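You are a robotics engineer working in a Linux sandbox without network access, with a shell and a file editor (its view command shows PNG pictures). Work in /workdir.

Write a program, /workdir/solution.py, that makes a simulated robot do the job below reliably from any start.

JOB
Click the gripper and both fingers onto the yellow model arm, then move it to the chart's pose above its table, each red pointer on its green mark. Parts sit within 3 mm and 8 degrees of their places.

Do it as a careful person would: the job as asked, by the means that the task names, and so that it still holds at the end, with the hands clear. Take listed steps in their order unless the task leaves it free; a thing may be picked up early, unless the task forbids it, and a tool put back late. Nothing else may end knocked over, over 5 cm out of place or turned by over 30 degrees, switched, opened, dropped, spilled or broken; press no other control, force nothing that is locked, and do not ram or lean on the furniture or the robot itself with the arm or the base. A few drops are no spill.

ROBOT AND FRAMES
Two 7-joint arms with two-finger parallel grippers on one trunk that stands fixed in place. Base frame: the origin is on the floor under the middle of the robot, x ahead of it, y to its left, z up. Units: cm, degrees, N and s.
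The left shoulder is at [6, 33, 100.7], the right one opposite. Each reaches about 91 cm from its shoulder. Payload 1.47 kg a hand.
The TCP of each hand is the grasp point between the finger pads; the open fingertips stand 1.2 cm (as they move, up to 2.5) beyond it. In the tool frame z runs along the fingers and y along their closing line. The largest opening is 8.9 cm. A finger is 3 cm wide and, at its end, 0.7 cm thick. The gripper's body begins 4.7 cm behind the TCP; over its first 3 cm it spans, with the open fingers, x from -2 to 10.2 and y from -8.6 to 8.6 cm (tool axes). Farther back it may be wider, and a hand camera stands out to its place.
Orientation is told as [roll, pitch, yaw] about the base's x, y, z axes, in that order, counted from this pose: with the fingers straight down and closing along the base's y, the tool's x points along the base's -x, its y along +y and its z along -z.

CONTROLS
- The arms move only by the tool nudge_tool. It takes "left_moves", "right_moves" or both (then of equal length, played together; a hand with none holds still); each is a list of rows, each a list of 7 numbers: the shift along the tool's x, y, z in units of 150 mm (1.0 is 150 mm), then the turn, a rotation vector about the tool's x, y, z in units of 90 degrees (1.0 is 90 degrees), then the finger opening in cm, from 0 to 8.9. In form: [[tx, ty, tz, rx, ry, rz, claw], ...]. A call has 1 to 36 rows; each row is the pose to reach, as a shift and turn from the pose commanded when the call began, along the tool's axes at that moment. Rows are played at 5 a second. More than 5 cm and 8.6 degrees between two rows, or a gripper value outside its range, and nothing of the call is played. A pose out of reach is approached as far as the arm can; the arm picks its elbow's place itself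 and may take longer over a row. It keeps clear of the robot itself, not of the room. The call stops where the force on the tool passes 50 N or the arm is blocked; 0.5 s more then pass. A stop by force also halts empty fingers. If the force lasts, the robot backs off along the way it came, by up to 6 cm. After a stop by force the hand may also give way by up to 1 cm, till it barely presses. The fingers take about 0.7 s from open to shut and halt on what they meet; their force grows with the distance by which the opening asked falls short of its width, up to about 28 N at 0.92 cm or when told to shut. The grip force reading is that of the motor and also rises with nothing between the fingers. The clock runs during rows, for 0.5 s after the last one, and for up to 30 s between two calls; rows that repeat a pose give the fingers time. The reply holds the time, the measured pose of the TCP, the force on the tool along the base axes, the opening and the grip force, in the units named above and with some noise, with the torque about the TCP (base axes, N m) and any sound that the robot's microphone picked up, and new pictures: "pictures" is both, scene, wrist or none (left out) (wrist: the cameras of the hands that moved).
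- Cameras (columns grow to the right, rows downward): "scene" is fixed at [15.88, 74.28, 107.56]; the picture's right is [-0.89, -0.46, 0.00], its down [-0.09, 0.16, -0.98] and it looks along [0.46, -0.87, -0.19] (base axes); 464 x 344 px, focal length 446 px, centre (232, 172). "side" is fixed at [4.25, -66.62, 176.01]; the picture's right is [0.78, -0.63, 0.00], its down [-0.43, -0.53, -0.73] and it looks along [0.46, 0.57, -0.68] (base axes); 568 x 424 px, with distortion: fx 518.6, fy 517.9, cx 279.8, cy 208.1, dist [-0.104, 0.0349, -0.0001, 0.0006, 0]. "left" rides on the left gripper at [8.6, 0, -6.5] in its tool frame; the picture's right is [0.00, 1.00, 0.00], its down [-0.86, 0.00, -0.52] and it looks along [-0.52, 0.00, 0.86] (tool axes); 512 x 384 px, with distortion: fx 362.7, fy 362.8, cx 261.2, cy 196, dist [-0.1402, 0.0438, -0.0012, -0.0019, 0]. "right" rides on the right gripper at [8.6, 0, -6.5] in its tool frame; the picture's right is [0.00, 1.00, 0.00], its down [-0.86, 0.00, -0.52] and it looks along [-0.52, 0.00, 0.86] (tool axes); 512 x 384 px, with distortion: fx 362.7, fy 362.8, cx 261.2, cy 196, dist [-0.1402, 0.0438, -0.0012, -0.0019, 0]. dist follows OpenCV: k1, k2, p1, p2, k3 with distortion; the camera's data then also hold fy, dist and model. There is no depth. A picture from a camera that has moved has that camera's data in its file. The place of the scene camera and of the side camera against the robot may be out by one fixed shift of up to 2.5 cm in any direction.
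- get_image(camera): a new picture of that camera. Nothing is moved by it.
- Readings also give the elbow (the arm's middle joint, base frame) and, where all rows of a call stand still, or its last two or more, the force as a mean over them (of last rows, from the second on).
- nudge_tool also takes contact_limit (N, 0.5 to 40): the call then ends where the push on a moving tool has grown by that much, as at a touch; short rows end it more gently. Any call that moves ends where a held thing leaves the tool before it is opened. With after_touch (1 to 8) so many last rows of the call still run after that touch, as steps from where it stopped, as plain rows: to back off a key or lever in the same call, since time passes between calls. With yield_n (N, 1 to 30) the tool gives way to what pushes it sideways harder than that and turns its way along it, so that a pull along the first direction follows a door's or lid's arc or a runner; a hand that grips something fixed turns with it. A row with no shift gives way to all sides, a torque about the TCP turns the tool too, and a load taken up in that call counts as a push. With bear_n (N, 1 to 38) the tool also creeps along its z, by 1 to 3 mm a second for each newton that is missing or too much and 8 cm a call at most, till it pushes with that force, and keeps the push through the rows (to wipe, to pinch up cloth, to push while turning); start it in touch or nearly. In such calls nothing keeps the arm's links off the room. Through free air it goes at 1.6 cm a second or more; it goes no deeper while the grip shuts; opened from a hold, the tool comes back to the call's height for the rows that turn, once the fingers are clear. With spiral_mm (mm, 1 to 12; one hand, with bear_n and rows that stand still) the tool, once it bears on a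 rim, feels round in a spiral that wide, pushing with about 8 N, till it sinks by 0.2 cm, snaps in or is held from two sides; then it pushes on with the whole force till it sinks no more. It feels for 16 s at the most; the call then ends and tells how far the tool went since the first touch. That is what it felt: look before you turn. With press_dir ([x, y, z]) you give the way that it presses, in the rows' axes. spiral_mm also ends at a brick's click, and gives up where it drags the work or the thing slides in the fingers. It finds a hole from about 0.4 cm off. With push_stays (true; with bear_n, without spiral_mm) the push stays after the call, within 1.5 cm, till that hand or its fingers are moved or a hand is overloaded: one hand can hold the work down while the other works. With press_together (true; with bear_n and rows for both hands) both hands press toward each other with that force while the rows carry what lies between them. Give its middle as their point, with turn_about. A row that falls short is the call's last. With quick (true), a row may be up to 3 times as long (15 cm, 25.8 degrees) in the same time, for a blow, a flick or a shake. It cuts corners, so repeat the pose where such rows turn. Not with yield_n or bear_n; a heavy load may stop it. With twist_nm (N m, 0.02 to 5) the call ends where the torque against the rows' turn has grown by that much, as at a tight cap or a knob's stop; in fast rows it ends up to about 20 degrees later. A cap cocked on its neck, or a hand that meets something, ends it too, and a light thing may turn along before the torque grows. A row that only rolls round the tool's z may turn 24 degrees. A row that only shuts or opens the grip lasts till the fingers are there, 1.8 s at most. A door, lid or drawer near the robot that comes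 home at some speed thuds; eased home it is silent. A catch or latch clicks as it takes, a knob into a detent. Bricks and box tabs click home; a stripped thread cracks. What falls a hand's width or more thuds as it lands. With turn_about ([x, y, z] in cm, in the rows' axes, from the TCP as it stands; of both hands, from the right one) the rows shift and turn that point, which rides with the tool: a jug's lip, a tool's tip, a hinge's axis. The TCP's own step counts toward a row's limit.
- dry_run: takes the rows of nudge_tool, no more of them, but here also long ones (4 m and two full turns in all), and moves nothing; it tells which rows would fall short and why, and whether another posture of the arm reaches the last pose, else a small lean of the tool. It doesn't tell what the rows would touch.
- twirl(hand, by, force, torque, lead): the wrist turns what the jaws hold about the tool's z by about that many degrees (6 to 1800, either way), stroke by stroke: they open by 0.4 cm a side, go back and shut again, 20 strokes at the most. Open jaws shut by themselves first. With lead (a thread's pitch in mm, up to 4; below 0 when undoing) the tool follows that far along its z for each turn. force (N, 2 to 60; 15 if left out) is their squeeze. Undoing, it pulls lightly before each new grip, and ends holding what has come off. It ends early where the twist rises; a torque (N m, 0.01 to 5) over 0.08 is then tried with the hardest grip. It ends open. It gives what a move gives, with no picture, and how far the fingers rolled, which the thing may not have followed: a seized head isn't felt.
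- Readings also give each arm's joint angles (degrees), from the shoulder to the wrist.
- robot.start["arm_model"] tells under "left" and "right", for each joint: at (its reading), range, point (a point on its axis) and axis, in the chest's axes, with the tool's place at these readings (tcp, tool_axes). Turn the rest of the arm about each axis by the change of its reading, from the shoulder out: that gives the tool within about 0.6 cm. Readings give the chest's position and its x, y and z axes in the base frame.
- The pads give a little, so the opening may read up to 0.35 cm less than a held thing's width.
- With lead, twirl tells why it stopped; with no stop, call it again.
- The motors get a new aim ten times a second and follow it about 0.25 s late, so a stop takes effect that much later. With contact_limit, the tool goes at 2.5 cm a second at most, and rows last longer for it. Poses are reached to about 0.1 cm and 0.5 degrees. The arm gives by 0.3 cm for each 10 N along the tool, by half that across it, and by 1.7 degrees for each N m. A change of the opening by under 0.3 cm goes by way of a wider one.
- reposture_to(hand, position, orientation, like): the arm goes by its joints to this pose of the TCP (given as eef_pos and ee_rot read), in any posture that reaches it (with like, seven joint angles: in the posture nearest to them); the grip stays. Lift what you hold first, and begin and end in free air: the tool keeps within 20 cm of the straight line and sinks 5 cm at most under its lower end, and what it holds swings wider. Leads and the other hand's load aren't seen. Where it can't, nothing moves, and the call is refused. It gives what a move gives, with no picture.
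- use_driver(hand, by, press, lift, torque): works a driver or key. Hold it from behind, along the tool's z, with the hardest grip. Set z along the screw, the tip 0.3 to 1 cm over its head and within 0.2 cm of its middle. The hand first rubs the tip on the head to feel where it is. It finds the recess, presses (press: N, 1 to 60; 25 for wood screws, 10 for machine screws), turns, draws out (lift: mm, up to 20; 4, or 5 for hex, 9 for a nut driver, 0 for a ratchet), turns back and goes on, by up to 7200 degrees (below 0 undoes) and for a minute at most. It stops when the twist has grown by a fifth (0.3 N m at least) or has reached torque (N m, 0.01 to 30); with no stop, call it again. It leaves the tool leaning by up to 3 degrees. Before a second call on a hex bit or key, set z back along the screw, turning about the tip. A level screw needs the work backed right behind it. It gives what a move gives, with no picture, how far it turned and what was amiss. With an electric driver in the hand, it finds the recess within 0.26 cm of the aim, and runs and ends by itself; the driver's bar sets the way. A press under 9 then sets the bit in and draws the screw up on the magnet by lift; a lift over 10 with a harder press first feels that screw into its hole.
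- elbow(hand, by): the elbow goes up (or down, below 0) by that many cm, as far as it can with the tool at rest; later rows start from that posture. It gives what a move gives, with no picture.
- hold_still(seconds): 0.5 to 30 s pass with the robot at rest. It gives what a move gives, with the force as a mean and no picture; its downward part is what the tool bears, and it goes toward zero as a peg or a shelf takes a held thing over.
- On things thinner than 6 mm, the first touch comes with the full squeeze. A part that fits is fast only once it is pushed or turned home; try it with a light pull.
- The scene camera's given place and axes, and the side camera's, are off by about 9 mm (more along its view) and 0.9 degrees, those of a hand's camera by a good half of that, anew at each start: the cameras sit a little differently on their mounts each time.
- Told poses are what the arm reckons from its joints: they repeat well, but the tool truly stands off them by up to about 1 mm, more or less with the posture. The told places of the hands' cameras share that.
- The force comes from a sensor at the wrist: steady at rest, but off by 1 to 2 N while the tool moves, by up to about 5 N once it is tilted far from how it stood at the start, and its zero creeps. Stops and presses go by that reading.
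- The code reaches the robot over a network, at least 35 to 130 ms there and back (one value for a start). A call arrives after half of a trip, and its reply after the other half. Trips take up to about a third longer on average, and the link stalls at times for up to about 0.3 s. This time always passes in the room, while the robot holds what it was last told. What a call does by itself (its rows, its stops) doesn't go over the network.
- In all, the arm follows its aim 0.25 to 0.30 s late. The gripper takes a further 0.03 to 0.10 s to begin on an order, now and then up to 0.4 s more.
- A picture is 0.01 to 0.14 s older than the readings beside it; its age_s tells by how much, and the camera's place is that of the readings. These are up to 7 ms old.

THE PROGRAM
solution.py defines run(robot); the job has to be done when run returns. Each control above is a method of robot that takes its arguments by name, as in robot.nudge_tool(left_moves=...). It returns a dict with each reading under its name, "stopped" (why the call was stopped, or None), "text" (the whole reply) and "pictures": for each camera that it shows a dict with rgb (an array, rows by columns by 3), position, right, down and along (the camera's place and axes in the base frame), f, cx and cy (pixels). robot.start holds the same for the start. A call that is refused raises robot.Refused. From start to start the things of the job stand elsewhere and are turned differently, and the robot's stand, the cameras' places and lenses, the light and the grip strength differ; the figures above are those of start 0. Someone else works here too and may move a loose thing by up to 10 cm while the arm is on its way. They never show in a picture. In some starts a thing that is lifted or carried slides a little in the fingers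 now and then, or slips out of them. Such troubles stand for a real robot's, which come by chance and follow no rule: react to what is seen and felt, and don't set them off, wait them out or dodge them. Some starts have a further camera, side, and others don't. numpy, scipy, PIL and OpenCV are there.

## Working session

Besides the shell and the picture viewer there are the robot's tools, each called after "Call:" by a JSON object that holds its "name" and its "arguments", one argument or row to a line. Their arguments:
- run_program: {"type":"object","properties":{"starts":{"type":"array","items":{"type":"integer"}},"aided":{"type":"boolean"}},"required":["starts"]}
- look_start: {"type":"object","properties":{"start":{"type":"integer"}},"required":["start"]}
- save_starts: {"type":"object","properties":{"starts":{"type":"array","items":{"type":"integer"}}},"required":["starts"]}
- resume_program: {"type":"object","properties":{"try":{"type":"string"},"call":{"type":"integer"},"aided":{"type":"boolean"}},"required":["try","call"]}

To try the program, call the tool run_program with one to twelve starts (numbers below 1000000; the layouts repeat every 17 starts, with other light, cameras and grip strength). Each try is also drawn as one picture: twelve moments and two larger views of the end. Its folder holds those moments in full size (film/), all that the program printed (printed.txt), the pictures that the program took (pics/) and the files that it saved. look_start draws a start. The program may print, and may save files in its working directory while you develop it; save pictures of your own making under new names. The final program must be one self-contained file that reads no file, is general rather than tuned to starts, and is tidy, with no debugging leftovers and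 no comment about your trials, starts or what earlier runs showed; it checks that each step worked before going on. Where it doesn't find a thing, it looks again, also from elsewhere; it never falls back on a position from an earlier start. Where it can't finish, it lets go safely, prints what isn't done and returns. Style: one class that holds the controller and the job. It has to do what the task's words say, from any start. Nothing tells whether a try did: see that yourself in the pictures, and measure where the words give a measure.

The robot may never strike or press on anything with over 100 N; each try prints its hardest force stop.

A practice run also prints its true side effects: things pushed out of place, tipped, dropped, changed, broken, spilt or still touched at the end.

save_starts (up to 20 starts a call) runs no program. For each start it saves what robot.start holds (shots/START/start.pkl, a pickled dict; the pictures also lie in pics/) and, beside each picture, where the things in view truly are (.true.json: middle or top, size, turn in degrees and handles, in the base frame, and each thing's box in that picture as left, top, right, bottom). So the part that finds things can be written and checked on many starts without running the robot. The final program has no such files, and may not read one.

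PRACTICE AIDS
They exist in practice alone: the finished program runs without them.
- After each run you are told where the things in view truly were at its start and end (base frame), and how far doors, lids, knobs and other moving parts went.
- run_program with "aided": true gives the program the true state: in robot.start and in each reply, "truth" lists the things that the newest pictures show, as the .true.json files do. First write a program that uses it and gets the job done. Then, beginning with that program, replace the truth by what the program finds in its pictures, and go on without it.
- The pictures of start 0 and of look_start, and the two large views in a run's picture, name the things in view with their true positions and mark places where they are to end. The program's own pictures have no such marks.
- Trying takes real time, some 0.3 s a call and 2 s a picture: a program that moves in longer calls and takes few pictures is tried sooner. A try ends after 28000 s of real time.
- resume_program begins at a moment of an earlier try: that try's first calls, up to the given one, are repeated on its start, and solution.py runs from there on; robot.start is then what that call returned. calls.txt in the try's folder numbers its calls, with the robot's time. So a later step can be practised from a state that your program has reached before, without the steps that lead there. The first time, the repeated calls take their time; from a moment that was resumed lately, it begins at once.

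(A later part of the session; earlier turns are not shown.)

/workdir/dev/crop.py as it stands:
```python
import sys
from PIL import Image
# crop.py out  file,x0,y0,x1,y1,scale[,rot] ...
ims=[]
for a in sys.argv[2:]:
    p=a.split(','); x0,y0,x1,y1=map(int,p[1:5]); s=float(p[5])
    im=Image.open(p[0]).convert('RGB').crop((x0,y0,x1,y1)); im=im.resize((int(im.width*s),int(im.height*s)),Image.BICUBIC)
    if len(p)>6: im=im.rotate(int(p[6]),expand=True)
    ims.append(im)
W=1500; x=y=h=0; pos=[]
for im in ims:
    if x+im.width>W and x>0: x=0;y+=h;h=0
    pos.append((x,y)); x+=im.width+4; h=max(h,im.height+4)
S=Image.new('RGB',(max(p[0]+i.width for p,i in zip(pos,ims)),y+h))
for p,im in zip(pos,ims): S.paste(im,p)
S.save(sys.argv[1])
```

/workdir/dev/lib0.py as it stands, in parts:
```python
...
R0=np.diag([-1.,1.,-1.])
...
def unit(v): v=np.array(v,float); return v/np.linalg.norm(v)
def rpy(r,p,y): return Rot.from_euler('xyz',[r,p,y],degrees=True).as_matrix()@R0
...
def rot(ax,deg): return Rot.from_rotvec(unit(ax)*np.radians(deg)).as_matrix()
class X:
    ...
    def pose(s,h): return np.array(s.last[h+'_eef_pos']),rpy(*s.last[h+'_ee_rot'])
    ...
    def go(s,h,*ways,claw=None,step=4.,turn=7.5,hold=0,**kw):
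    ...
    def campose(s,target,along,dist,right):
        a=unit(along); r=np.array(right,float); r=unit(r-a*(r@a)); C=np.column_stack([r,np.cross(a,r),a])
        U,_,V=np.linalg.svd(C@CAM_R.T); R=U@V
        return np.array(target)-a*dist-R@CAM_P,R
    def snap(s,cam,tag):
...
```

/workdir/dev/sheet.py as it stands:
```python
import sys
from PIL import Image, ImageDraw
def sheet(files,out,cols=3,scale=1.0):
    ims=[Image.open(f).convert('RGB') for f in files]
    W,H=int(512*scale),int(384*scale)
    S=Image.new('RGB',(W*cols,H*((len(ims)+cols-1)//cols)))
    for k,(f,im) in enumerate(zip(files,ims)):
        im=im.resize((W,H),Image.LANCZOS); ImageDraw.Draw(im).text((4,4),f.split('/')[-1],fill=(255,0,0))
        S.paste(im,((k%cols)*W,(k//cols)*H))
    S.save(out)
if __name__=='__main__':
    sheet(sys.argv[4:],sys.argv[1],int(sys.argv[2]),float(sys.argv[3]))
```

View /workdir/tmp/a.png

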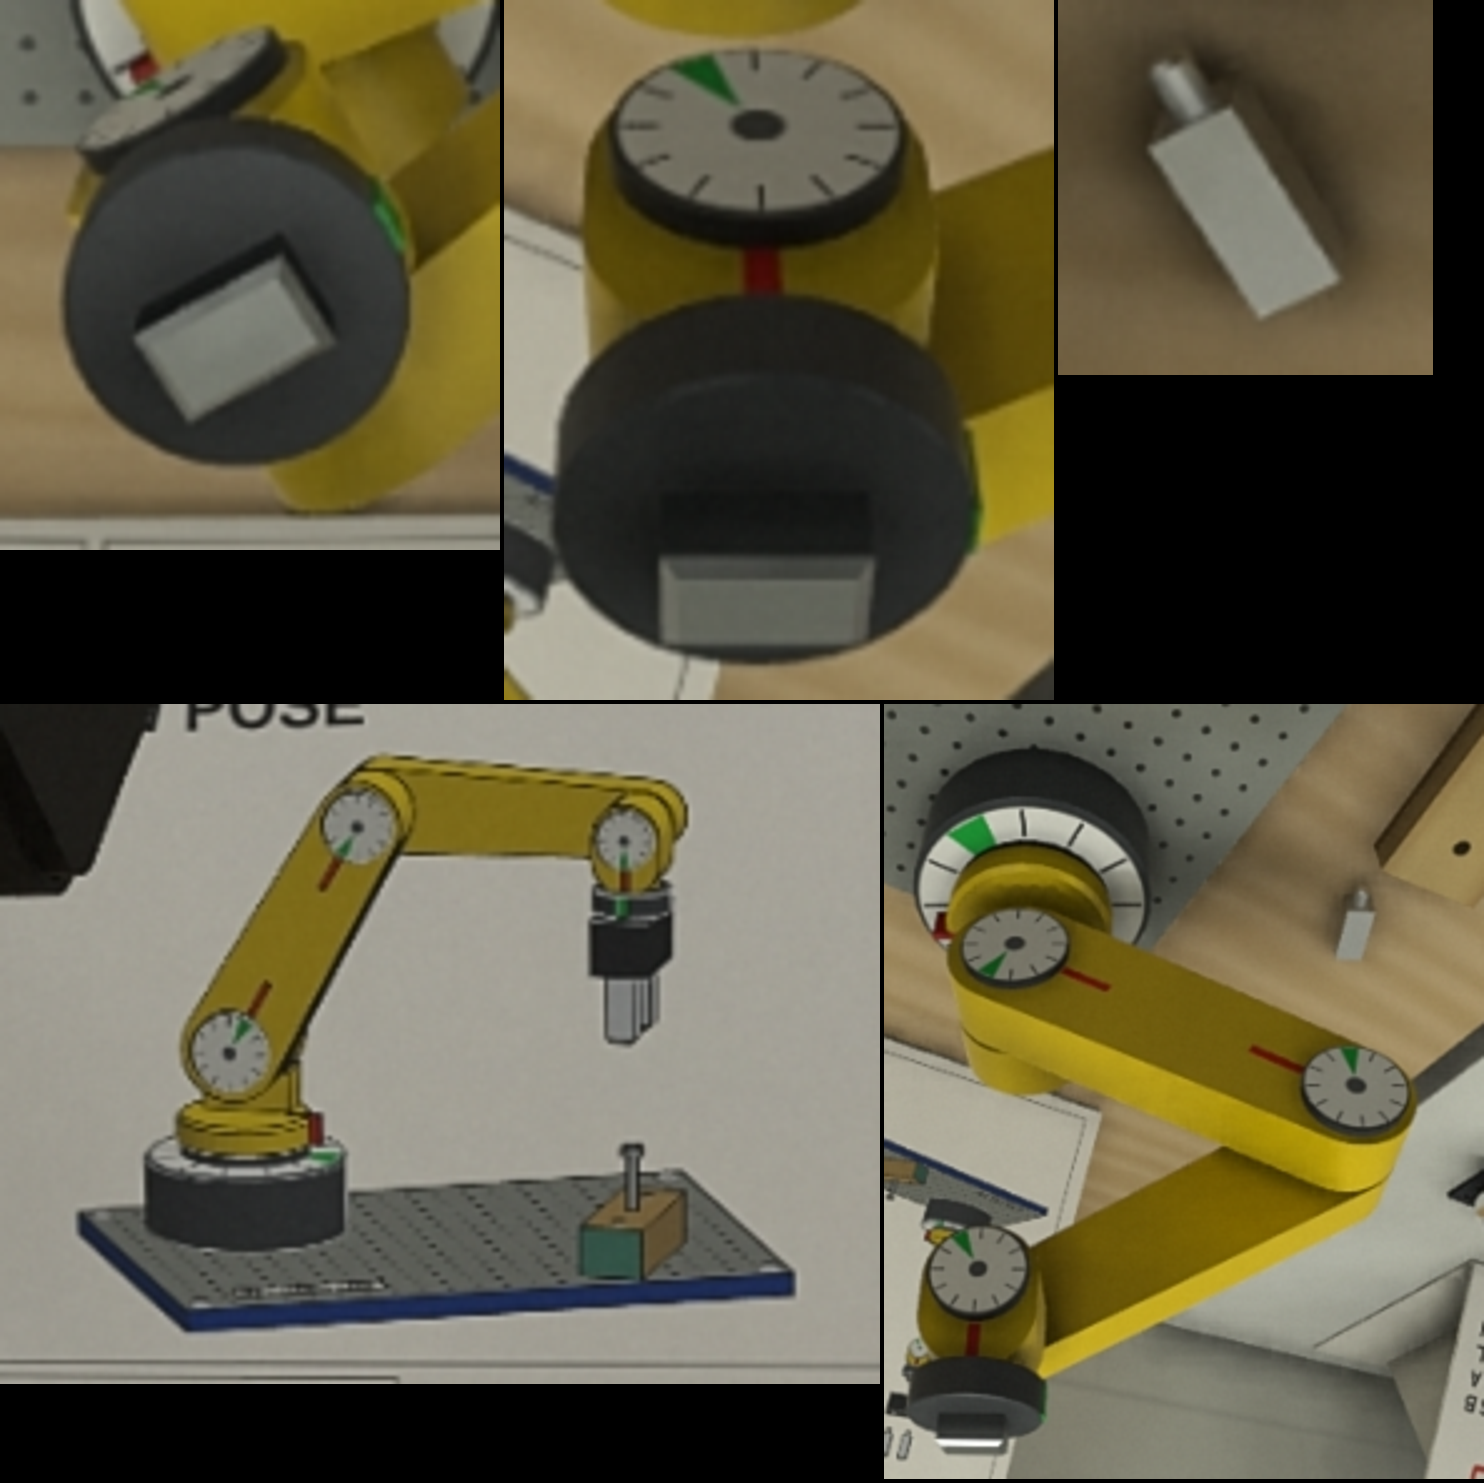

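View /workdir/runs/003_start16/film.png

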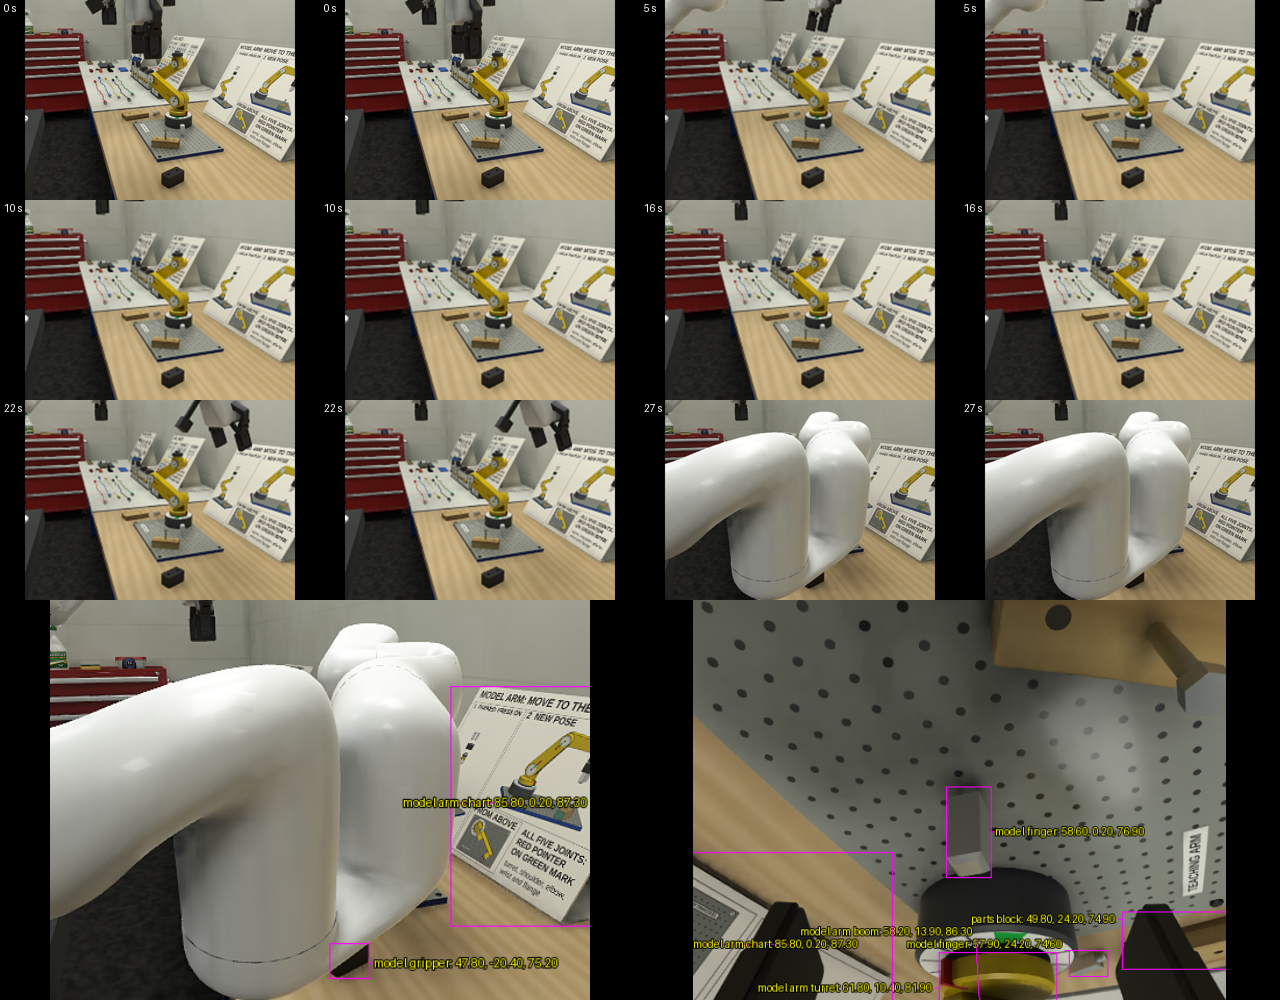

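```bash
cd /workdir/dev && cat > e2.py <<'E'
def tr(rep,name):
    return [{k:v for k,v in t.items() if k in('centre','yaw','tilt','now')} for t in rep.get('truth',[]) if t['name']==name]
def joints(rep):
    d={t['name'].split()[-1]:t['now'] for t in rep.get('truth',[]) if 'now' in t}
    return [d.get(k) for k in('turret','boom','forearm','wrist','flange')]
def run(robot):
    x=X(robot)
    P=np.array([56.4,5.2,0]); A=unit([0.866,0.5,0])
    L='left';Rr='right'
    x.go(L,([36,30,112],rpy(0,0,0)))
    # silhouettes of the right hand, seen by the left camera
    x.go(Rr,([36,-12,105],rpy(0,0,0)),claw=2.5)
    x.go(L,([36,30,112],rpy(0,0,90)),x.campose([36,-12,113],[0,-1,-0.1],36,[1,0,0])); x.snap(L,'hand_side')
    x.go(Rr,([36,-12,105],rpy(0,0,-90))); x.snap(L,'hand_front')
    x.go(Rr,([36,-12,105],rpy(0,0,-90)),claw=8.9,hold=3); x.snap(L,'hand_front_open')
    x.go(L,([36,35,112],rpy(0,0,90)))
    # pick the block
    g=np.array([35.5,2.7,74.]); R=rpy(0,0,-94)
    x.go(Rr,(g+[0,0,12],R),claw=5.0); x.snap(Rr,'pre')
    x.go(Rr,(g+[0,0,3.2],R),step=1.5); x.snap(Rr,'around')
    x.go(Rr,(g+[0,0,3.2],R),claw=0,hold=3); x.snap(Rr,'held')
    x.go(Rr,(g+[0,0,36],R)); x.snap(Rr,'lifted')
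    x.go(Rr,([38,-5,110],rpy(0,0,-90)),([38,-5,105],rpy(60,0,0)@np.linalg.inv(R0)@rpy(0,0,-90)))
    x.go(L,x.campose([38,-3,105],[0,-1,-0.3],20,[1,0,0])); r=x.snap(L,'under'); print(tr(r,'model gripper'))
    x.go(L,([36,35,112],rpy(0,0,90)))
    fl=P-A+[0,0,98.9]; R=rpy(0,0,-60)
    x.go(Rr,([40,-5,110],R),(fl+[0,0,8],R),hold=1); r=x.snap(Rr,'above'); print(tr(r,'model gripper'))
    x.go(Rr,(fl+[0,0,4.6],R),hold=1); r=x.snap(Rr,'above2'); print(tr(r,'model gripper'))
    for i in range(12):
        p,_=x.pose(Rr)
        r=x.go(Rr,([fl[0],fl[1],p[2]-0.2],R),contact_limit=20,hold=2); print(r['text'].split('\n')[-1], [k for k in r if 'sound' in k])
        if r['stopped'] or abs(r['right_contact_force'][2])>20: print(r['text']); break
    r=x.snap(Rr,'in'); print(tr(r,'model gripper'),joints(r))
    x.go(Rr,x.pose(Rr),claw=5,hold=3)
    x.go(Rr,(fl+[0,0,9],R)); r=x.snap(Rr,'after'); print(tr(r,'model gripper'),joints(r))
E
cat lib0.py e2.py > ../solution.py
```

```text
(no output)
```

Call:
{"name": "run_program", "arguments": {
  "starts": [6],
  "aided": true
}}

```text
start 6: the program crashed; ended at 18 s after 11 calls; force stops 0; side effects: none; picture: runs/004_start6/film.png
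truly, at the start (base frame, cm): model gripper middle [35.5, 2.7, 75.2], turned -94.0 degrees; model finger middle [38.0, 9.2, 75.9], turned -27.0 degrees; model finger middle [56.0, -2.5, 76.9], turned 153.0 degrees; model arm flange middle [55.5, 4.7, 98.5], turned to 0.0 degrees (shut -30.0, open 150.0); model arm wrist middle [55.5, 4.7, 96.2], turned to -60.0 degrees (shut -90.0, open 120.0); model forearm middle [54.1, 10.6, 92.2], turned to 120.0 degrees (shut 0.0, open 120.0); model arm boom middle [53.1, 8.9, 86.3], turned to -60.0 degrees (shut -60.0, open 60.0); model arm turret middle [56.8, 5.4, 81.9], turned to 30.0 degrees (shut -120.0, open 120.0); parts block middle [47.7, 20.0, 74.9], turned -90.0 degrees; red hose plug middle [36.4, 40.3, 74.7], turned -7.0 degrees
truly, at the end (base frame, cm): model gripper middle [35.5, 2.7, 75.2], turned -94.0 degrees; model finger middle [38.0, 9.2, 75.9], turned -27.0 degrees; model finger middle [56.0, -2.5, 76.9], turned 153.0 degrees; model arm flange middle [55.5, 4.7, 98.5], turned to 0.0 degrees (shut -30.0, open 150.0); model arm wrist middle [55.5, 4.7, 96.2], turned to -60.0 degrees (shut -90.0, open 120.0); model forearm middle [54.1, 10.6, 92.2], turned to 120.0 degrees (shut 0.0, open 120.0); model arm boom middle [53.1, 8.9, 86.3], turned to -60.0 degrees (shut -60.0, open 60.0); model arm turret middle [56.8, 5.4, 81.9], turned to 30.0 degrees (shut -120.0, open 120.0)
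truly, parts that move: model arm flange turns from -30 (shut) to 150 (open) degrees: 0 at the start, 0 to 0 on the way, 0 at the end; model arm wrist turns from -90 (shut) to 120 (open) degrees: -60 at the start, -60 to -60 on the way, -60 at the end; model forearm turns from 0 (shut) to 120 (open) degrees: 120 at the start, 120 to 120 on the way, 120 at the end; model arm boom turns from -60 (shut) to 60 (open) degrees: -60 at the start, -60 to -60 on the way, -60 at the end; model arm turret turns from -120 (shut) to 120 (open) degrees: 30 at the start, 30 to 30 on the way, 30 at the end
left at [ 35.98  30.01 112.  ] [-0.2, -0.1, 0.0] err 0.02 0.2 F [-0.3, -0.1, -0.2] w 8.89 q [52.7, -40.6, -29.2, 120.8, -18.5, 95.6, -152.2]
right at [ 36.01 -12.   104.98] [-0.1, 0.2, 0.0] err 0.02 0.2 F [0.0, -0.3, 0.0] w 2.49 q [58.5, -23.3, -19.4, 124.7, -7.7, 77.8, -137.7]
left at [ 36.05  13.49 119.54] [0.1, -53.4, -90.1] err 0.06 0.2 F [0.2, -0.4, 0.2] w 8.89 q [150.6, -112.2, -16.6, 124.0, -66.4, 108.2, -175.6]
right at [ 36.01 -12.02 104.96] [-0.1, 0.2, -89.9] err 0.05 0.2 F [0.0, -0.3, 0.2] w 2.49 q [42.0, -22.1, -6.0, 125.0, -2.1, 77.0, -53.1]
right at [ 36.   -12.01 105.08] [0.3, -0.1, -90.2] err 0.08 0.4 F [-0.1, -0.4, 0.0] w 8.84 q [42.0, -22.3, -5.6, 125.1, -2.4, 77.0, -52.5]
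Traceback (most recent call last):
  File "solution.py", line 70, in run
    x.go(L,([36,35,112],rpy(0,0,90)))
    ~~~~^^^^^^^^^^^^^^^^^^^^^^^^^^^^^
  File "solution.py", line 38, in go
    rep=s.note(s.r.nudge_tool(**{h+'_moves':s.rel(h,ps[:n],s.claw[h])},**kw)); ps=ps[n:]
               ~~~~~~~~~~~~~~^^^^^^^^^^^^^^^^^^^^^^^^^^^^^^^^^^^^^^^^^^^^^^^
Refused: row 1 steps farther than a row can; nothing moved
```

```bash
cd /workdir/runs/004_start6; python3 /workdir/dev/crop.py /workdir/tmp/a.png v00_hand_side.png,130,0,400,384,1.8,180 v01_hand_front.png,130,0,400,384,1.8,180 v02_hand_front_open.png,130,0,400,384,1.8,180
```

```text
(no output)
```

View /workdir/tmp/a.png

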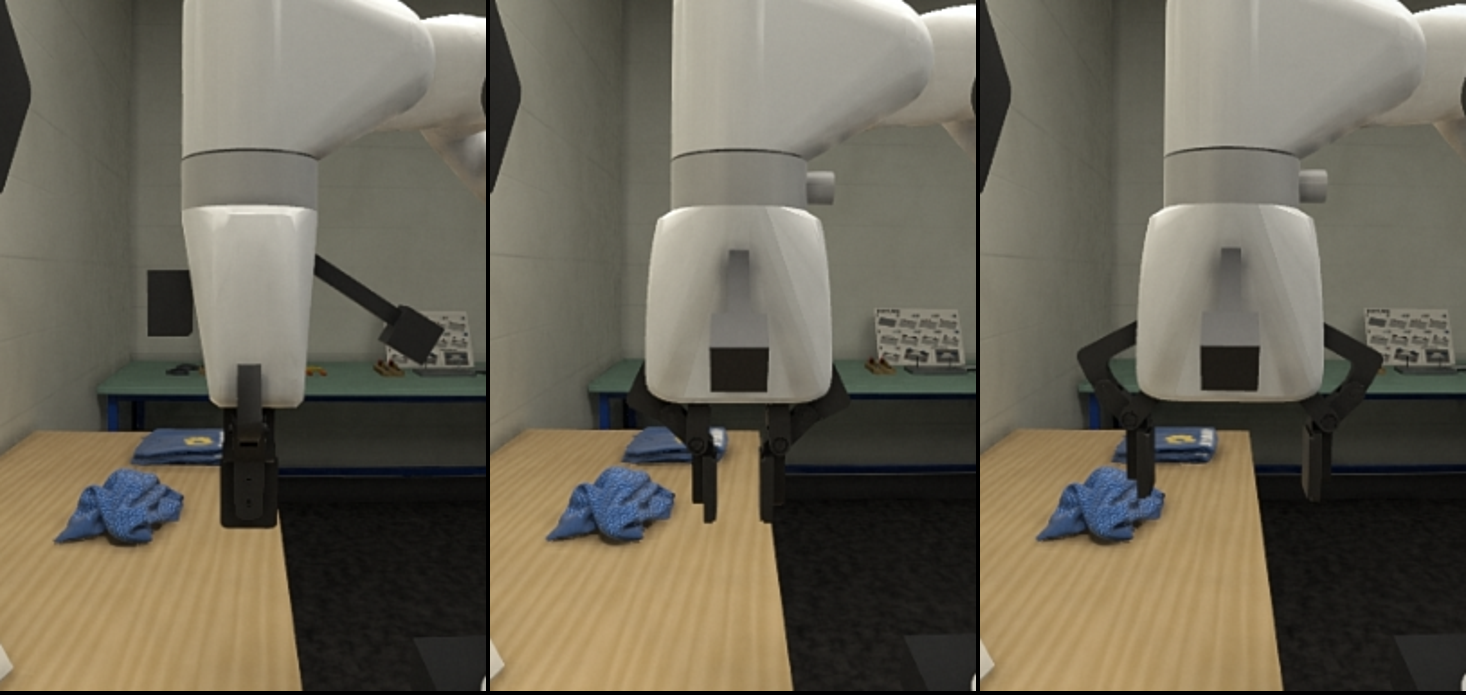

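```bash
cd /workdir/dev && python3 - <<'E'
s=open('e2.py').read()
a=s.index("    # silhouettes"); b=s.index("    # pick the block")
s=s[:a]+s[b:]
s=s.replace("x.go(L,([36,35,112],rpy(0,0,90)))","x.go(L,([30,42,112],rpy(0,0,0)))")
s=s.replace("x.go(L,([36,30,112],rpy(0,0,0)))","x.go(L,([30,42,112],rpy(0,0,0)))")
s=s.replace("x.go(L,x.campose([38,-3,105],[0,-1,-0.3],20,[1,0,0]))","x.go(L,([36,25,110],rpy(0,0,0)),([36,17,101],rpy(-50,0,0)),([34,12,102],rpy(-80,0,0)))")
s=s.replace("([38,-5,105],rpy(60,0,0)@np.linalg.inv(R0)@rpy(0,0,-90))","([38,-3,105],rot([1,0,0],80)@rpy(0,0,-90))")
s=s.replace("    x.go(Rr,(g+[0,0,12],R),claw=5.0)","    x.go(Rr,([35,2,108],R),(g+[0,0,12],R),claw=5.0)")
open('e2.py','w').write(s)
E
cat lib0.py e2.py > ../solution.py
```

```text
(no output)
```

Call:
{"name": "run_program", "arguments": {
  "starts": [6],
  "aided": true
}}

```text
start 6: the program ran to its end; ended at 50 s after 33 calls; force stops 0; side effects: none; picture: runs/005_start6/film.png
truly, at the start (base frame, cm): model gripper middle [35.5, 2.7, 75.2], turned -94.0 degrees; model finger middle [38.0, 9.2, 75.9], turned -27.0 degrees; model finger middle [56.0, -2.5, 76.9], turned 153.0 degrees; model arm flange middle [55.5, 4.7, 98.5], turned to 0.0 degrees (shut -30.0, open 150.0); model arm wrist middle [55.5, 4.7, 96.2], turned to -60.0 degrees (shut -90.0, open 120.0); model forearm middle [54.1, 10.6, 92.2], turned to 120.0 degrees (shut 0.0, open 120.0); model arm boom middle [53.1, 8.9, 86.3], turned to -60.0 degrees (shut -60.0, open 60.0); model arm turret middle [56.8, 5.4, 81.9], turned to 30.0 degrees (shut -120.0, open 120.0); parts block middle [47.7, 20.0, 74.9], turned -90.0 degrees; red hose plug middle [36.4, 40.3, 74.7], turned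 -7.0 degrees
truly, at the end (base frame, cm): model gripper middle [55.5, 4.7, 100.2], turned -60.0 degrees; model finger middle [38.0, 9.2, 75.9], turned -27.0 degrees; model finger middle [56.0, -2.5, 76.9], turned 153.0 degrees; model arm flange middle [55.5, 4.7, 98.5], turned to -0.3 degrees (shut -30.0, open 150.0); model arm wrist middle [55.5, 4.7, 96.2], turned to -60.0 degrees (shut -90.0, open 120.0); model forearm middle [54.1, 10.6, 92.2], turned to 120.0 degrees (shut 0.0, open 120.0); model arm boom middle [53.1, 8.9, 86.3], turned to -60.0 degrees (shut -60.0, open 60.0); model arm turret middle [56.8, 5.4, 81.9], turned to 30.0 degrees (shut -120.0, open 120.0); parts block middle [47.7, 20.0, 74.9], turned -90.0 degrees; red hose plug middle [36.4, 40.3, 74.7], turned -7.0 degrees; blue hose plug middle [40.0, 51.8, 74.7], turned -7.0 degrees; yellow hose plug middle [43.6, 47.8, 74.7], turned -7.0 degrees; model arm chart middle [75.8, -20.8, 87.3], turned -104.0 degrees; black hose plug middle [47.2, 41.3, 74.7], turned -7.0 degrees; green hose plug middle [50.8, 50.8, 74.7], turned -7.0 degrees
truly, parts that move: model arm flange turns from -30 (shut) to 150 (open) degrees: 0 at the start, -0.4 to 0.1 on the way, -0.3 at the end; model arm wrist turns from -90 (shut) to 120 (open) degrees: -60 at the start, -60 to -59.9 on the way, -60 at the end; model forearm turns from 0 (shut) to 120 (open) degrees: 120 at the start, 120 to 120 on the way, 120 at the end; model arm boom turns from -60 (shut) to 60 (open) degrees: -60 at the start, -60 to -60 on the way, -60 at the end; model arm turret turns from -120 (shut) to 120 (open) degrees: 30 at the start, 30 to 30 on the way, 30 at the end
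[0.0, 1.0, 0.0], [0.0, 0.0, 1.0]] []
right at [ 55.52   4.65 102.93] [0.1, 0.1, -59.9] err 0.08 0.2 F [0.1, -0.3, -0.5] w 2.6 q [51.1, 32.9, -22.2, 63.6, 12.0, 85.5, -88.9]
chest axes: [[1.0, 0.0, 0.0], [0.0, 1.0, 0.0], [0.0, 0.0, 1.0]] []
right at [ 55.57   4.74 102.75] [0.1, 0.1, -59.9] err 0.06 0.2 F [0.2, -0.5, -0.3] w 2.6 q [51.0, 33.1, -22.2, 63.6, 12.0, 85.3, -88.9]
chest axes: [[1.0, 0.0, 0.0], [0.0, 1.0, 0.0], [0.0, 0.0, 1.0]] []
right at [ 55.53   4.69 102.54] [-0.3, -0.1, -59.9] err 0.01 0.3 F [0.8, 0.7, -0.6] w 2.6 q [51.0, 33.3, -22.1, 63.5, 11.9, 85.6, -88.9]
chest axes: [[1.0, 0.0, 0.0], [0.0, 1.0, 0.0], [0.0, 0.0, 1.0]] []
right at [ 55.52   4.67 102.38] [0.2, 0.2, -59.9] err 0.05 0.3 F [-0.3, -0.2, -0.2] w 2.6 q [51.2, 32.6, -22.1, 64.9, 11.9, 84.3, -89.0]
chest axes: [[1.0, 0.0, 0.0], [0.0, 1.0, 0.0], [0.0, 0.0, 1.0]] []
right at [ 55.53   4.68 102.19] [-0.2, 0.0, -60.4] err 0.02 0.4 F [0.1, 0.1, 0.3] w 2.6 q [51.1, 33.2, -22.1, 64.2, 11.9, 84.9, -88.4]
chest axes: [[1.0, 0.0, 0.0], [0.0, 1.0, 0.0], [0.0, 0.0, 1.0]] []
right at [ 55.55   4.73 102.05] [0.0, 0.0, -59.9] err 0.07 0.1 F [-0.1, -0.4, 2.1] w 2.6 q [51.2, 32.9, -22.0, 65.0, 11.8, 84.2, -88.9]
heard: snap []
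right at [ 55.55   4.73 102.05] [0.1, 0.0, -59.9] err 0.20 0.1 F [-0.4, -0.8, 5.0] w 2.6 q [51.2, 32.8, -22.0, 65.1, 11.8, 84.1, -88.9]
chest axes: [[1.0, 0.0, 0.0001], [0.0, 1.0, 0.0], [-0.0001, 0.0, 1.0]] []
right at [ 55.55   4.72 102.05] [0.2, 0.0, -59.9] err 0.20 0.2 F [0.9, 1.2, 7.6] w 2.6 q [51.2, 32.7, -22.0, 65.3, 11.8, 83.9, -88.9]
chest axes: [[1.0, 0.0, 0.0001], [0.0, 1.0, 0.0], [-0.0001, 0.0, 1.0]] []
right at [ 55.55   4.72 102.05] [0.2, 0.0, -59.8] err 0.20 0.3 F [0.3, 0.5, 9.6] w 2.6 q [51.2, 32.7, -22.0, 65.3, 11.7, 83.9, -88.9]
chest axes: [[1.0, 0.0, 0.0002], [0.0, 1.0, 0.0], [-0.0002, 0.0, 1.0]] []
right at [ 55.55   4.72 102.05] [0.2, 0.0, -60.3] err 0.20 0.4 F [-0.2, 0.2, 12.2] w 2.6 q [51.3, 32.7, -22.0, 65.4, 11.7, 83.8, -88.5]
chest axes: [[1.0, 0.0, 0.0002], [0.0, 1.0, 0.0], [-0.0002, 0.0, 1.0]] []
[{'centre': [55.5, 4.7, 100.2], 'yaw': -60.0, 'tilt': 0}] [30.0, -60.0, 120.0, -60.0, -0.4]
right at [ 55.55   4.73 102.06] [0.2, 0.0, -60.3] err 0.01 0.0 F [-0.1, -0.4, -0.1] w 5.04 q [51.2, 32.6, -21.9, 65.4, 11.6, 83.8, -88.4]
right at [ 55.56   4.59 106.97] [-0.7, 0.0, -59.8] err 0.94 0.7 F [0.0, -0.7, -0.1] w 5.04 q [47.7, 36.7, -20.6, 50.0, 12.2, 95.7, -88.3]
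[{'centre': [55.5, 4.7, 100.2], 'yaw': -60.0, 'tilt': 0}] [30.0, -60.0, 120.0, -60.0, -0.3]
```

```bash
cd /workdir/runs/005_start6; grep -v '^chest' printed.txt | head -24 | cut -c1-220; python3 /workdir/dev/sheet.py /workdir/tmp/a.png 3 1 v*.png
```

```text
left at [ 30.03  41.96 112.06] [0.0, -0.1, 0.0] err 0.08 0.1 F [0.0, -0.3, -0.1] w 8.89 q [45.9, -57.3, -31.8, 124.2, -27.6, 106.7, -161.2]
right at [35.52  2.67 86.1 ] [0.1, 0.1, -94.0] err 0.11 0.1 F [0.1, 0.0, 0.2] w 4.99 q [50.1, 6.9, 0.3, 127.5, -0.1, 45.4, -35.5]
right at [35.42  2.73 77.08] [0.0, 0.0, -94.0] err 0.15 0.0 F [-0.1, 0.0, 0.0] w 4.99 q [52.8, 18.3, -2.2, 130.2, 1.3, 31.6, -36.4]
right at [35.57  2.7  77.22] [0.0, 0.0, -94.0] err 0.07 0.0 F [-0.2, -0.1, 0.2] w 2.6 q [52.7, 18.2, -2.3, 130.0, 1.3, 31.8, -36.6]
right at [ 35.46   2.73 110.05] [0.0, -0.1, -94.1] err 0.07 0.1 F [-0.4, 0.0, -0.2] w 2.6 q [50.3, -2.6, 0.1, 97.9, 0.0, 84.7, -35.5]
right at [ 38.04  -3.02 104.96] [-1.6, 80.0, -91.4] err 0.06 0.3 F [0.2, 0.4, -1.1] w 2.6 q [74.8, -32.5, -52.5, 148.9, 78.4, 47.4, -126.7]
left at [ 34.01  12.02 101.89] [-79.8, 0.4, -0.1] err 0.11 0.5 F [-0.2, -0.2, -0.2] w 8.89 q [74.3, -87.6, -80.6, 165.5, -10.0, 31.8, -162.8]
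[{'centre': [38.0, -1.1, 104.6], 'yaw': -91.0, 'tilt': 80}]
left at [ 29.86  42.05 111.9 ] [-0.4, -0.3, 0.1] err 0.18 0.5 F [0.0, -0.2, -0.1] w 8.89 q [55.2, -63.3, -33.5, 123.8, -31.8, 111.1, -154.2]
right at [ 55.59   4.66 106.89] [0.2, 0.0, -60.1] err 0.07 0.2 F [0.2, -0.6, -0.3] w 2.6 q [47.3, 35.1, -18.8, 52.7, 10.6, 93.4, -87.4]
[{'centre': [55.6, 4.6, 105.0], 'yaw': -60.0, 'tilt': 0}]
right at [ 55.47   4.7  103.58] [0.2, 0.0, -60.1] err 0.10 0.2 F [0.2, -0.2, -0.2] w 2.6 q [51.1, 33.1, -22.4, 62.3, 12.0, 86.5, -88.5]
[{'centre': [55.5, 4.7, 101.7], 'yaw': -60.0, 'tilt': 0}]
right at [ 55.56   4.63 103.39] [0.2, 0.0, -60.1] err 0.08 0.2 F [0.1, -0.6, -0.2] w 2.6 q [51.0, 33.1, -22.4, 62.6, 12.0, 86.2, -88.6]
right at [ 55.53   4.8  103.19] [-0.3, -0.2, -60.1] err 0.10 0.4 F [-0.2, -0.5, -0.4] w 2.6 q [50.9, 33.8, -22.3, 61.6, 12.0, 87.0, -88.5]
right at [ 55.52   4.65 102.93] [0.1, 0.1, -59.9] err 0.08 0.2 F [0.1, -0.3, -0.5] w 2.6 q [51.1, 32.9, -22.2, 63.6, 12.0, 85.5, -88.9]
right at [ 55.57   4.74 102.75] [0.1, 0.1, -59.9] err 0.06 0.2 F [0.2, -0.5, -0.3] w 2.6 q [51.0, 33.1, -22.2, 63.6, 12.0, 85.3, -88.9]
right at [ 55.53   4.69 102.54] [-0.3, -0.1, -59.9] err 0.01 0.3 F [0.8, 0.7, -0.6] w 2.6 q [51.0, 33.3, -22.1, 63.5, 11.9, 85.6, -88.9]
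right at [ 55.52   4.67 102.38] [0.2, 0.2, -59.9] err 0.05 0.3 F [-0.3, -0.2, -0.2] w 2.6 q [51.2, 32.6, -22.1, 64.9, 11.9, 84.3, -89.0]
right at [ 55.53   4.68 102.19] [-0.2, 0.0, -60.4] err 0.02 0.4 F [0.1, 0.1, 0.3] w 2.6 q [51.1, 33.2, -22.1, 64.2, 11.9, 84.9, -88.4]
right at [ 55.55   4.73 102.05] [0.0, 0.0, -59.9] err 0.07 0.1 F [-0.1, -0.4, 2.1] w 2.6 q [51.2, 32.9, -22.0, 65.0, 11.8, 84.2, -88.9]
heard: snap []
right at [ 55.55   4.73 102.05] [0.1, 0.0, -59.9] err 0.20 0.1 F [-0.4, -0.8, 5.0] w 2.6 q [51.2, 32.8, -22.0, 65.1, 11.8, 84.1, -88.9]
right at [ 55.55   4.72 102.05] [0.2, 0.0, -59.9] err 0.20 0.2 F [0.9, 1.2, 7.6] w 2.6 q [51.2, 32.7, -22.0, 65.3, 11.8, 83.9, -88.9]
```

View /workdir/tmp/a.png

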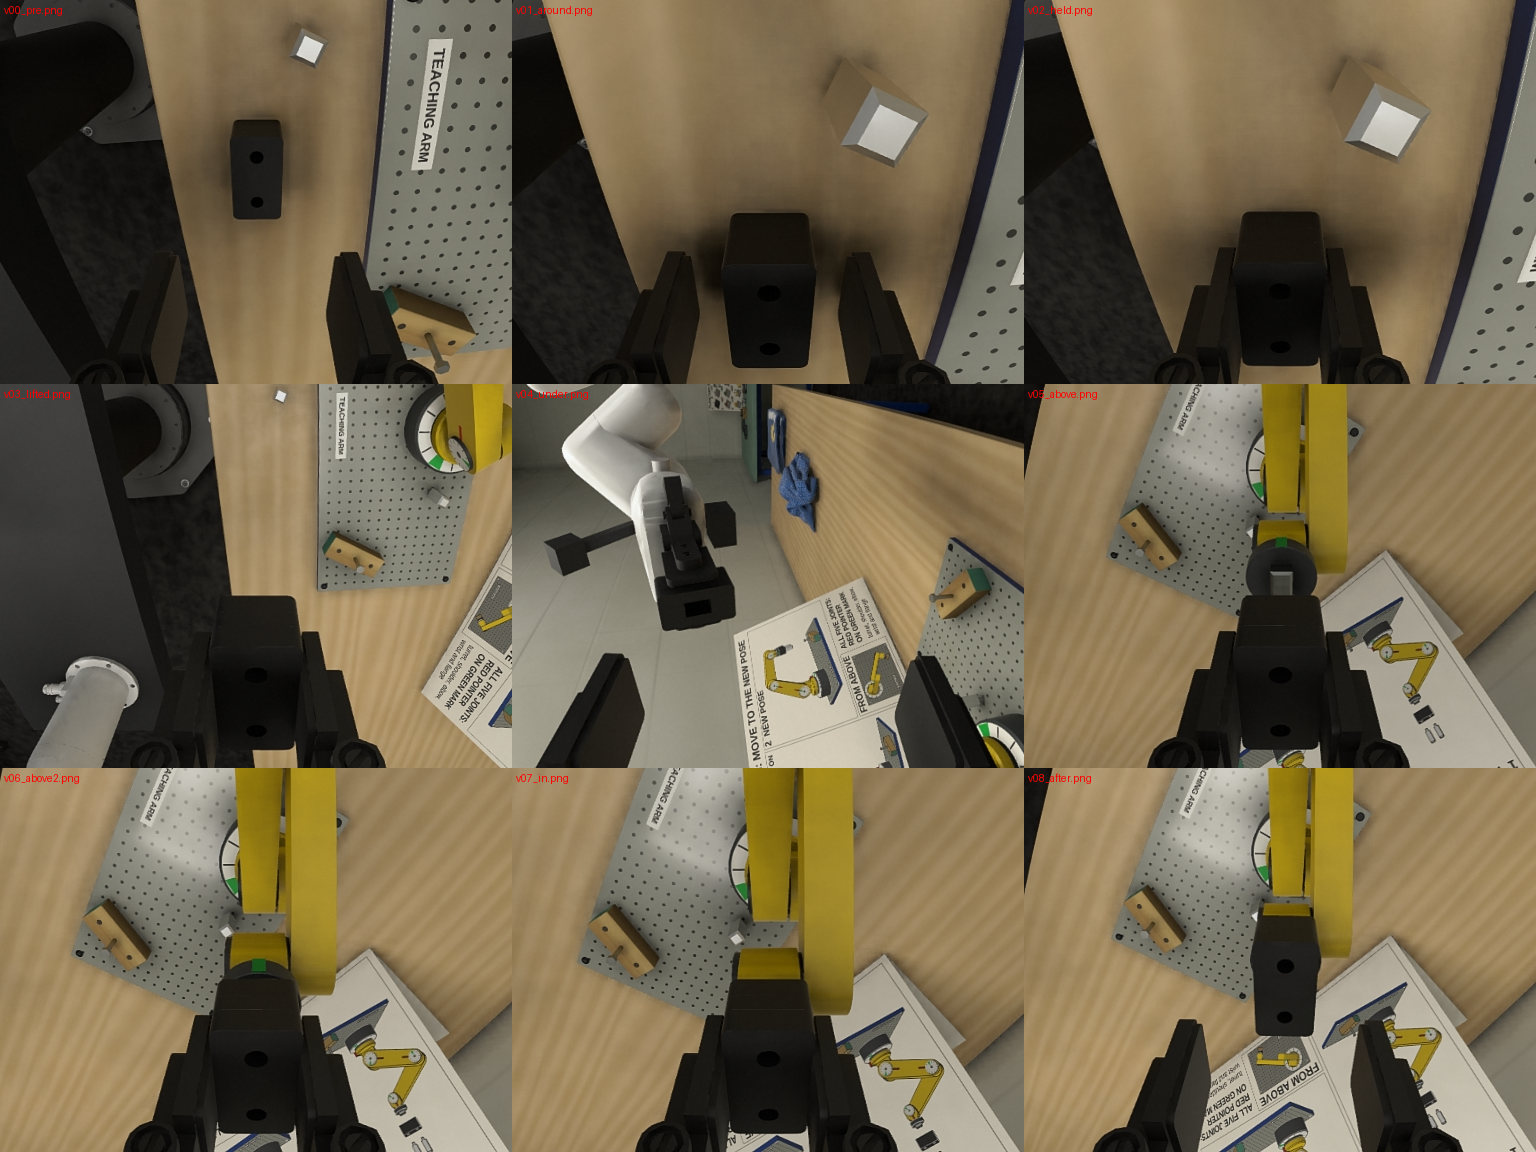

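```bash
cd /workdir/dev && cat > vis0.py <<'E'
import numpy as np, cv2, pickle
class Cam:
    def __init__(s,p):
        s.rgb=p['rgb']; s.o=np.array(p['position'],float)
        U,_,V=np.linalg.svd(np.column_stack([p['right'],p['down'],p['along']])); s.R=U@V
        s.K=np.array([[p['f'],0,p['cx']],[0,p.get('fy',p['f']),p['cy']],[0,0,1.]]); s.d=np.array(p.get('dist',[0]*5),float)
    def proj(s,X):
        c=(np.asarray(X,float)-s.o)@s.R; x=c[...,0]/c[...,2]; y=c[...,1]/c[...,2]; r=x*x+y*y
        k1,k2,p1,p2,k3=s.d; g=1+r*(k1+r*(k2+r*k3))
        return np.stack([s.K[0,0]*(x*g+2*p1*x*y+p2*(r+2*x*x))+s.K[0,2],s.K[1,1]*(y*g+p1*(r+2*y*y)+2*p2*x*y)+s.K[1,2]],-1)
    def ray(s,uv):
        n=cv2.undistortPoints(np.asarray(uv,float).reshape(-1,1,2),s.K,s.d).reshape(-1,2)
        return np.c_[n,np.ones(len(n))]@s.R.T
    def onz(s,uv,z):
        d=s.ray(uv); return s.o+d*((z-s.o[2])/d[:,2])[:,None]
    def ortho(s,x0,x1,y0,y1,z,res):
        X,Y=np.meshgrid(np.arange(x0,x1,res),np.arange(y0,y1,res),indexing='ij')
        uv=s.proj(np.stack([X,Y,X*0+z],-1)).astype(np.float32)
        return cv2.remap(s.rgb,uv[...,0],uv[...,1],cv2.INTER_CUBIC)
def load(f):
    d=pickle.load(open(f,'rb')); return Cam(list(d['pictures'].values())[0]),d
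E
python3 - <<'E'
import sys; sys.path.insert(0,'/workdir/dev')
from vis0 import *
from PIL import Image
out=[]
for f,P in [('/workdir/runs/003_start16/v00_flange.pkl',(61.4,10.2)),('/workdir/runs/005_start6/v03_lifted.pkl',(56.4,5.2))]:
    c,d=load(f)
    im=c.ortho(P[0]-18,P[0]+8,P[1]-28,P[1]+8,75,0.05)
    for k in range(-15,8,5):
        cv2.line(im,(0,int((k+18)*20)),(15,int((k+18)*20)),(255,0,0),1); cv2.putText(im,str(k),(15,int((k+18)*20)),0,0.4,(255,0,0))
    for k in range(-25,8,5):
        cv2.line(im,(int((k+28)*20),0),(int((k+28)*20),15),(255,0,0),1); cv2.putText(im,str(k),(int((k+28)*20),25),0,0.4,(255,0,0))
    out.append(im)
Image.fromarray(np.hstack(out)).save('/workdir/tmp/a.png')
E
```

```text
(no output)
```

View /workdir/tmp/a.png

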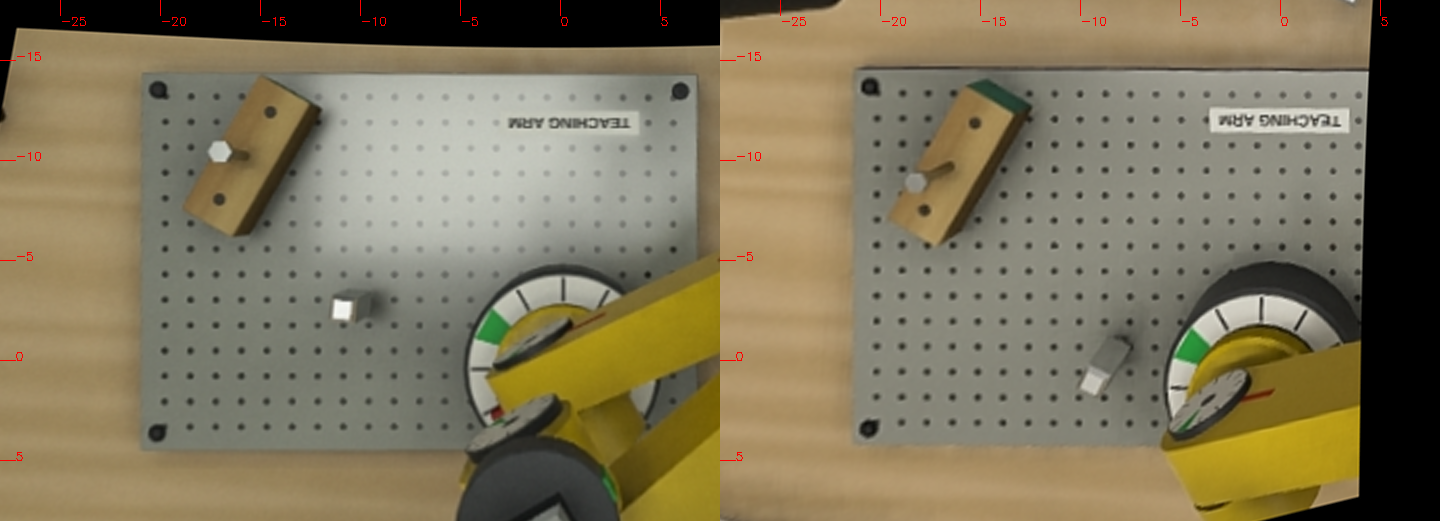

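```bash
cd /workdir/dev && python3 - <<'E'
import sys; sys.path.insert(0,'/workdir/dev')
from vis0 import *
from PIL import Image
def patch(f,c0,yaw,z,h=3.2,res=0.0125,gain=1):
    c,d=load(f); g=np.arange(-h,h,res); U,V=np.meshgrid(g,g); a=np.radians(yaw)
    X=np.stack([c0[0]+U*np.cos(a)+V*np.sin(a),c0[1]+U*np.sin(a)-V*np.cos(a),U*0+z],-1)
    uv=c.proj(X).astype(np.float32); im=cv2.remap(c.rgb,uv[...,0],uv[...,1],cv2.INTER_CUBIC)
    im=np.clip(im*float(gain),0,255).astype(np.uint8)
    for k in np.arange(-3,3.1,0.5):
        p=int((k+h)/res); l=14 if k%1==0 else 7
        cv2.line(im,(p,0),(p,l),(255,0,0)); cv2.line(im,(0,p),(l,p),(255,0,0))
    return im
a=patch('/workdir/runs/005_start6/v00_pre.pkl',(35.5,2.7),-94,76.5,gain=2)
b=patch('/workdir/runs/003_start16/v03_lying.pkl',(57.9,24.2),29,75.2)
c=patch('/workdir/runs/003_start16/v00_flange.pkl',(60.53,9.7),-60,99.6)
d=patch('/workdir/runs/005_start6/v01_around.pkl',(38,9.2),-27,77.8)
e=patch('/workdir/runs/005_start6/v08_after.pkl',(55.53,4.7),-60,101.4,gain=2)
f=patch('/workdir/runs/003_start16/v00_flange.pkl',(60.53,9.7),-60,98.9)
Image.fromarray(np.vstack([np.hstack([a,b,c]),np.hstack([d,e,f])])).save('/workdir/tmp/a.png')
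E
```

```text
(no output)
```

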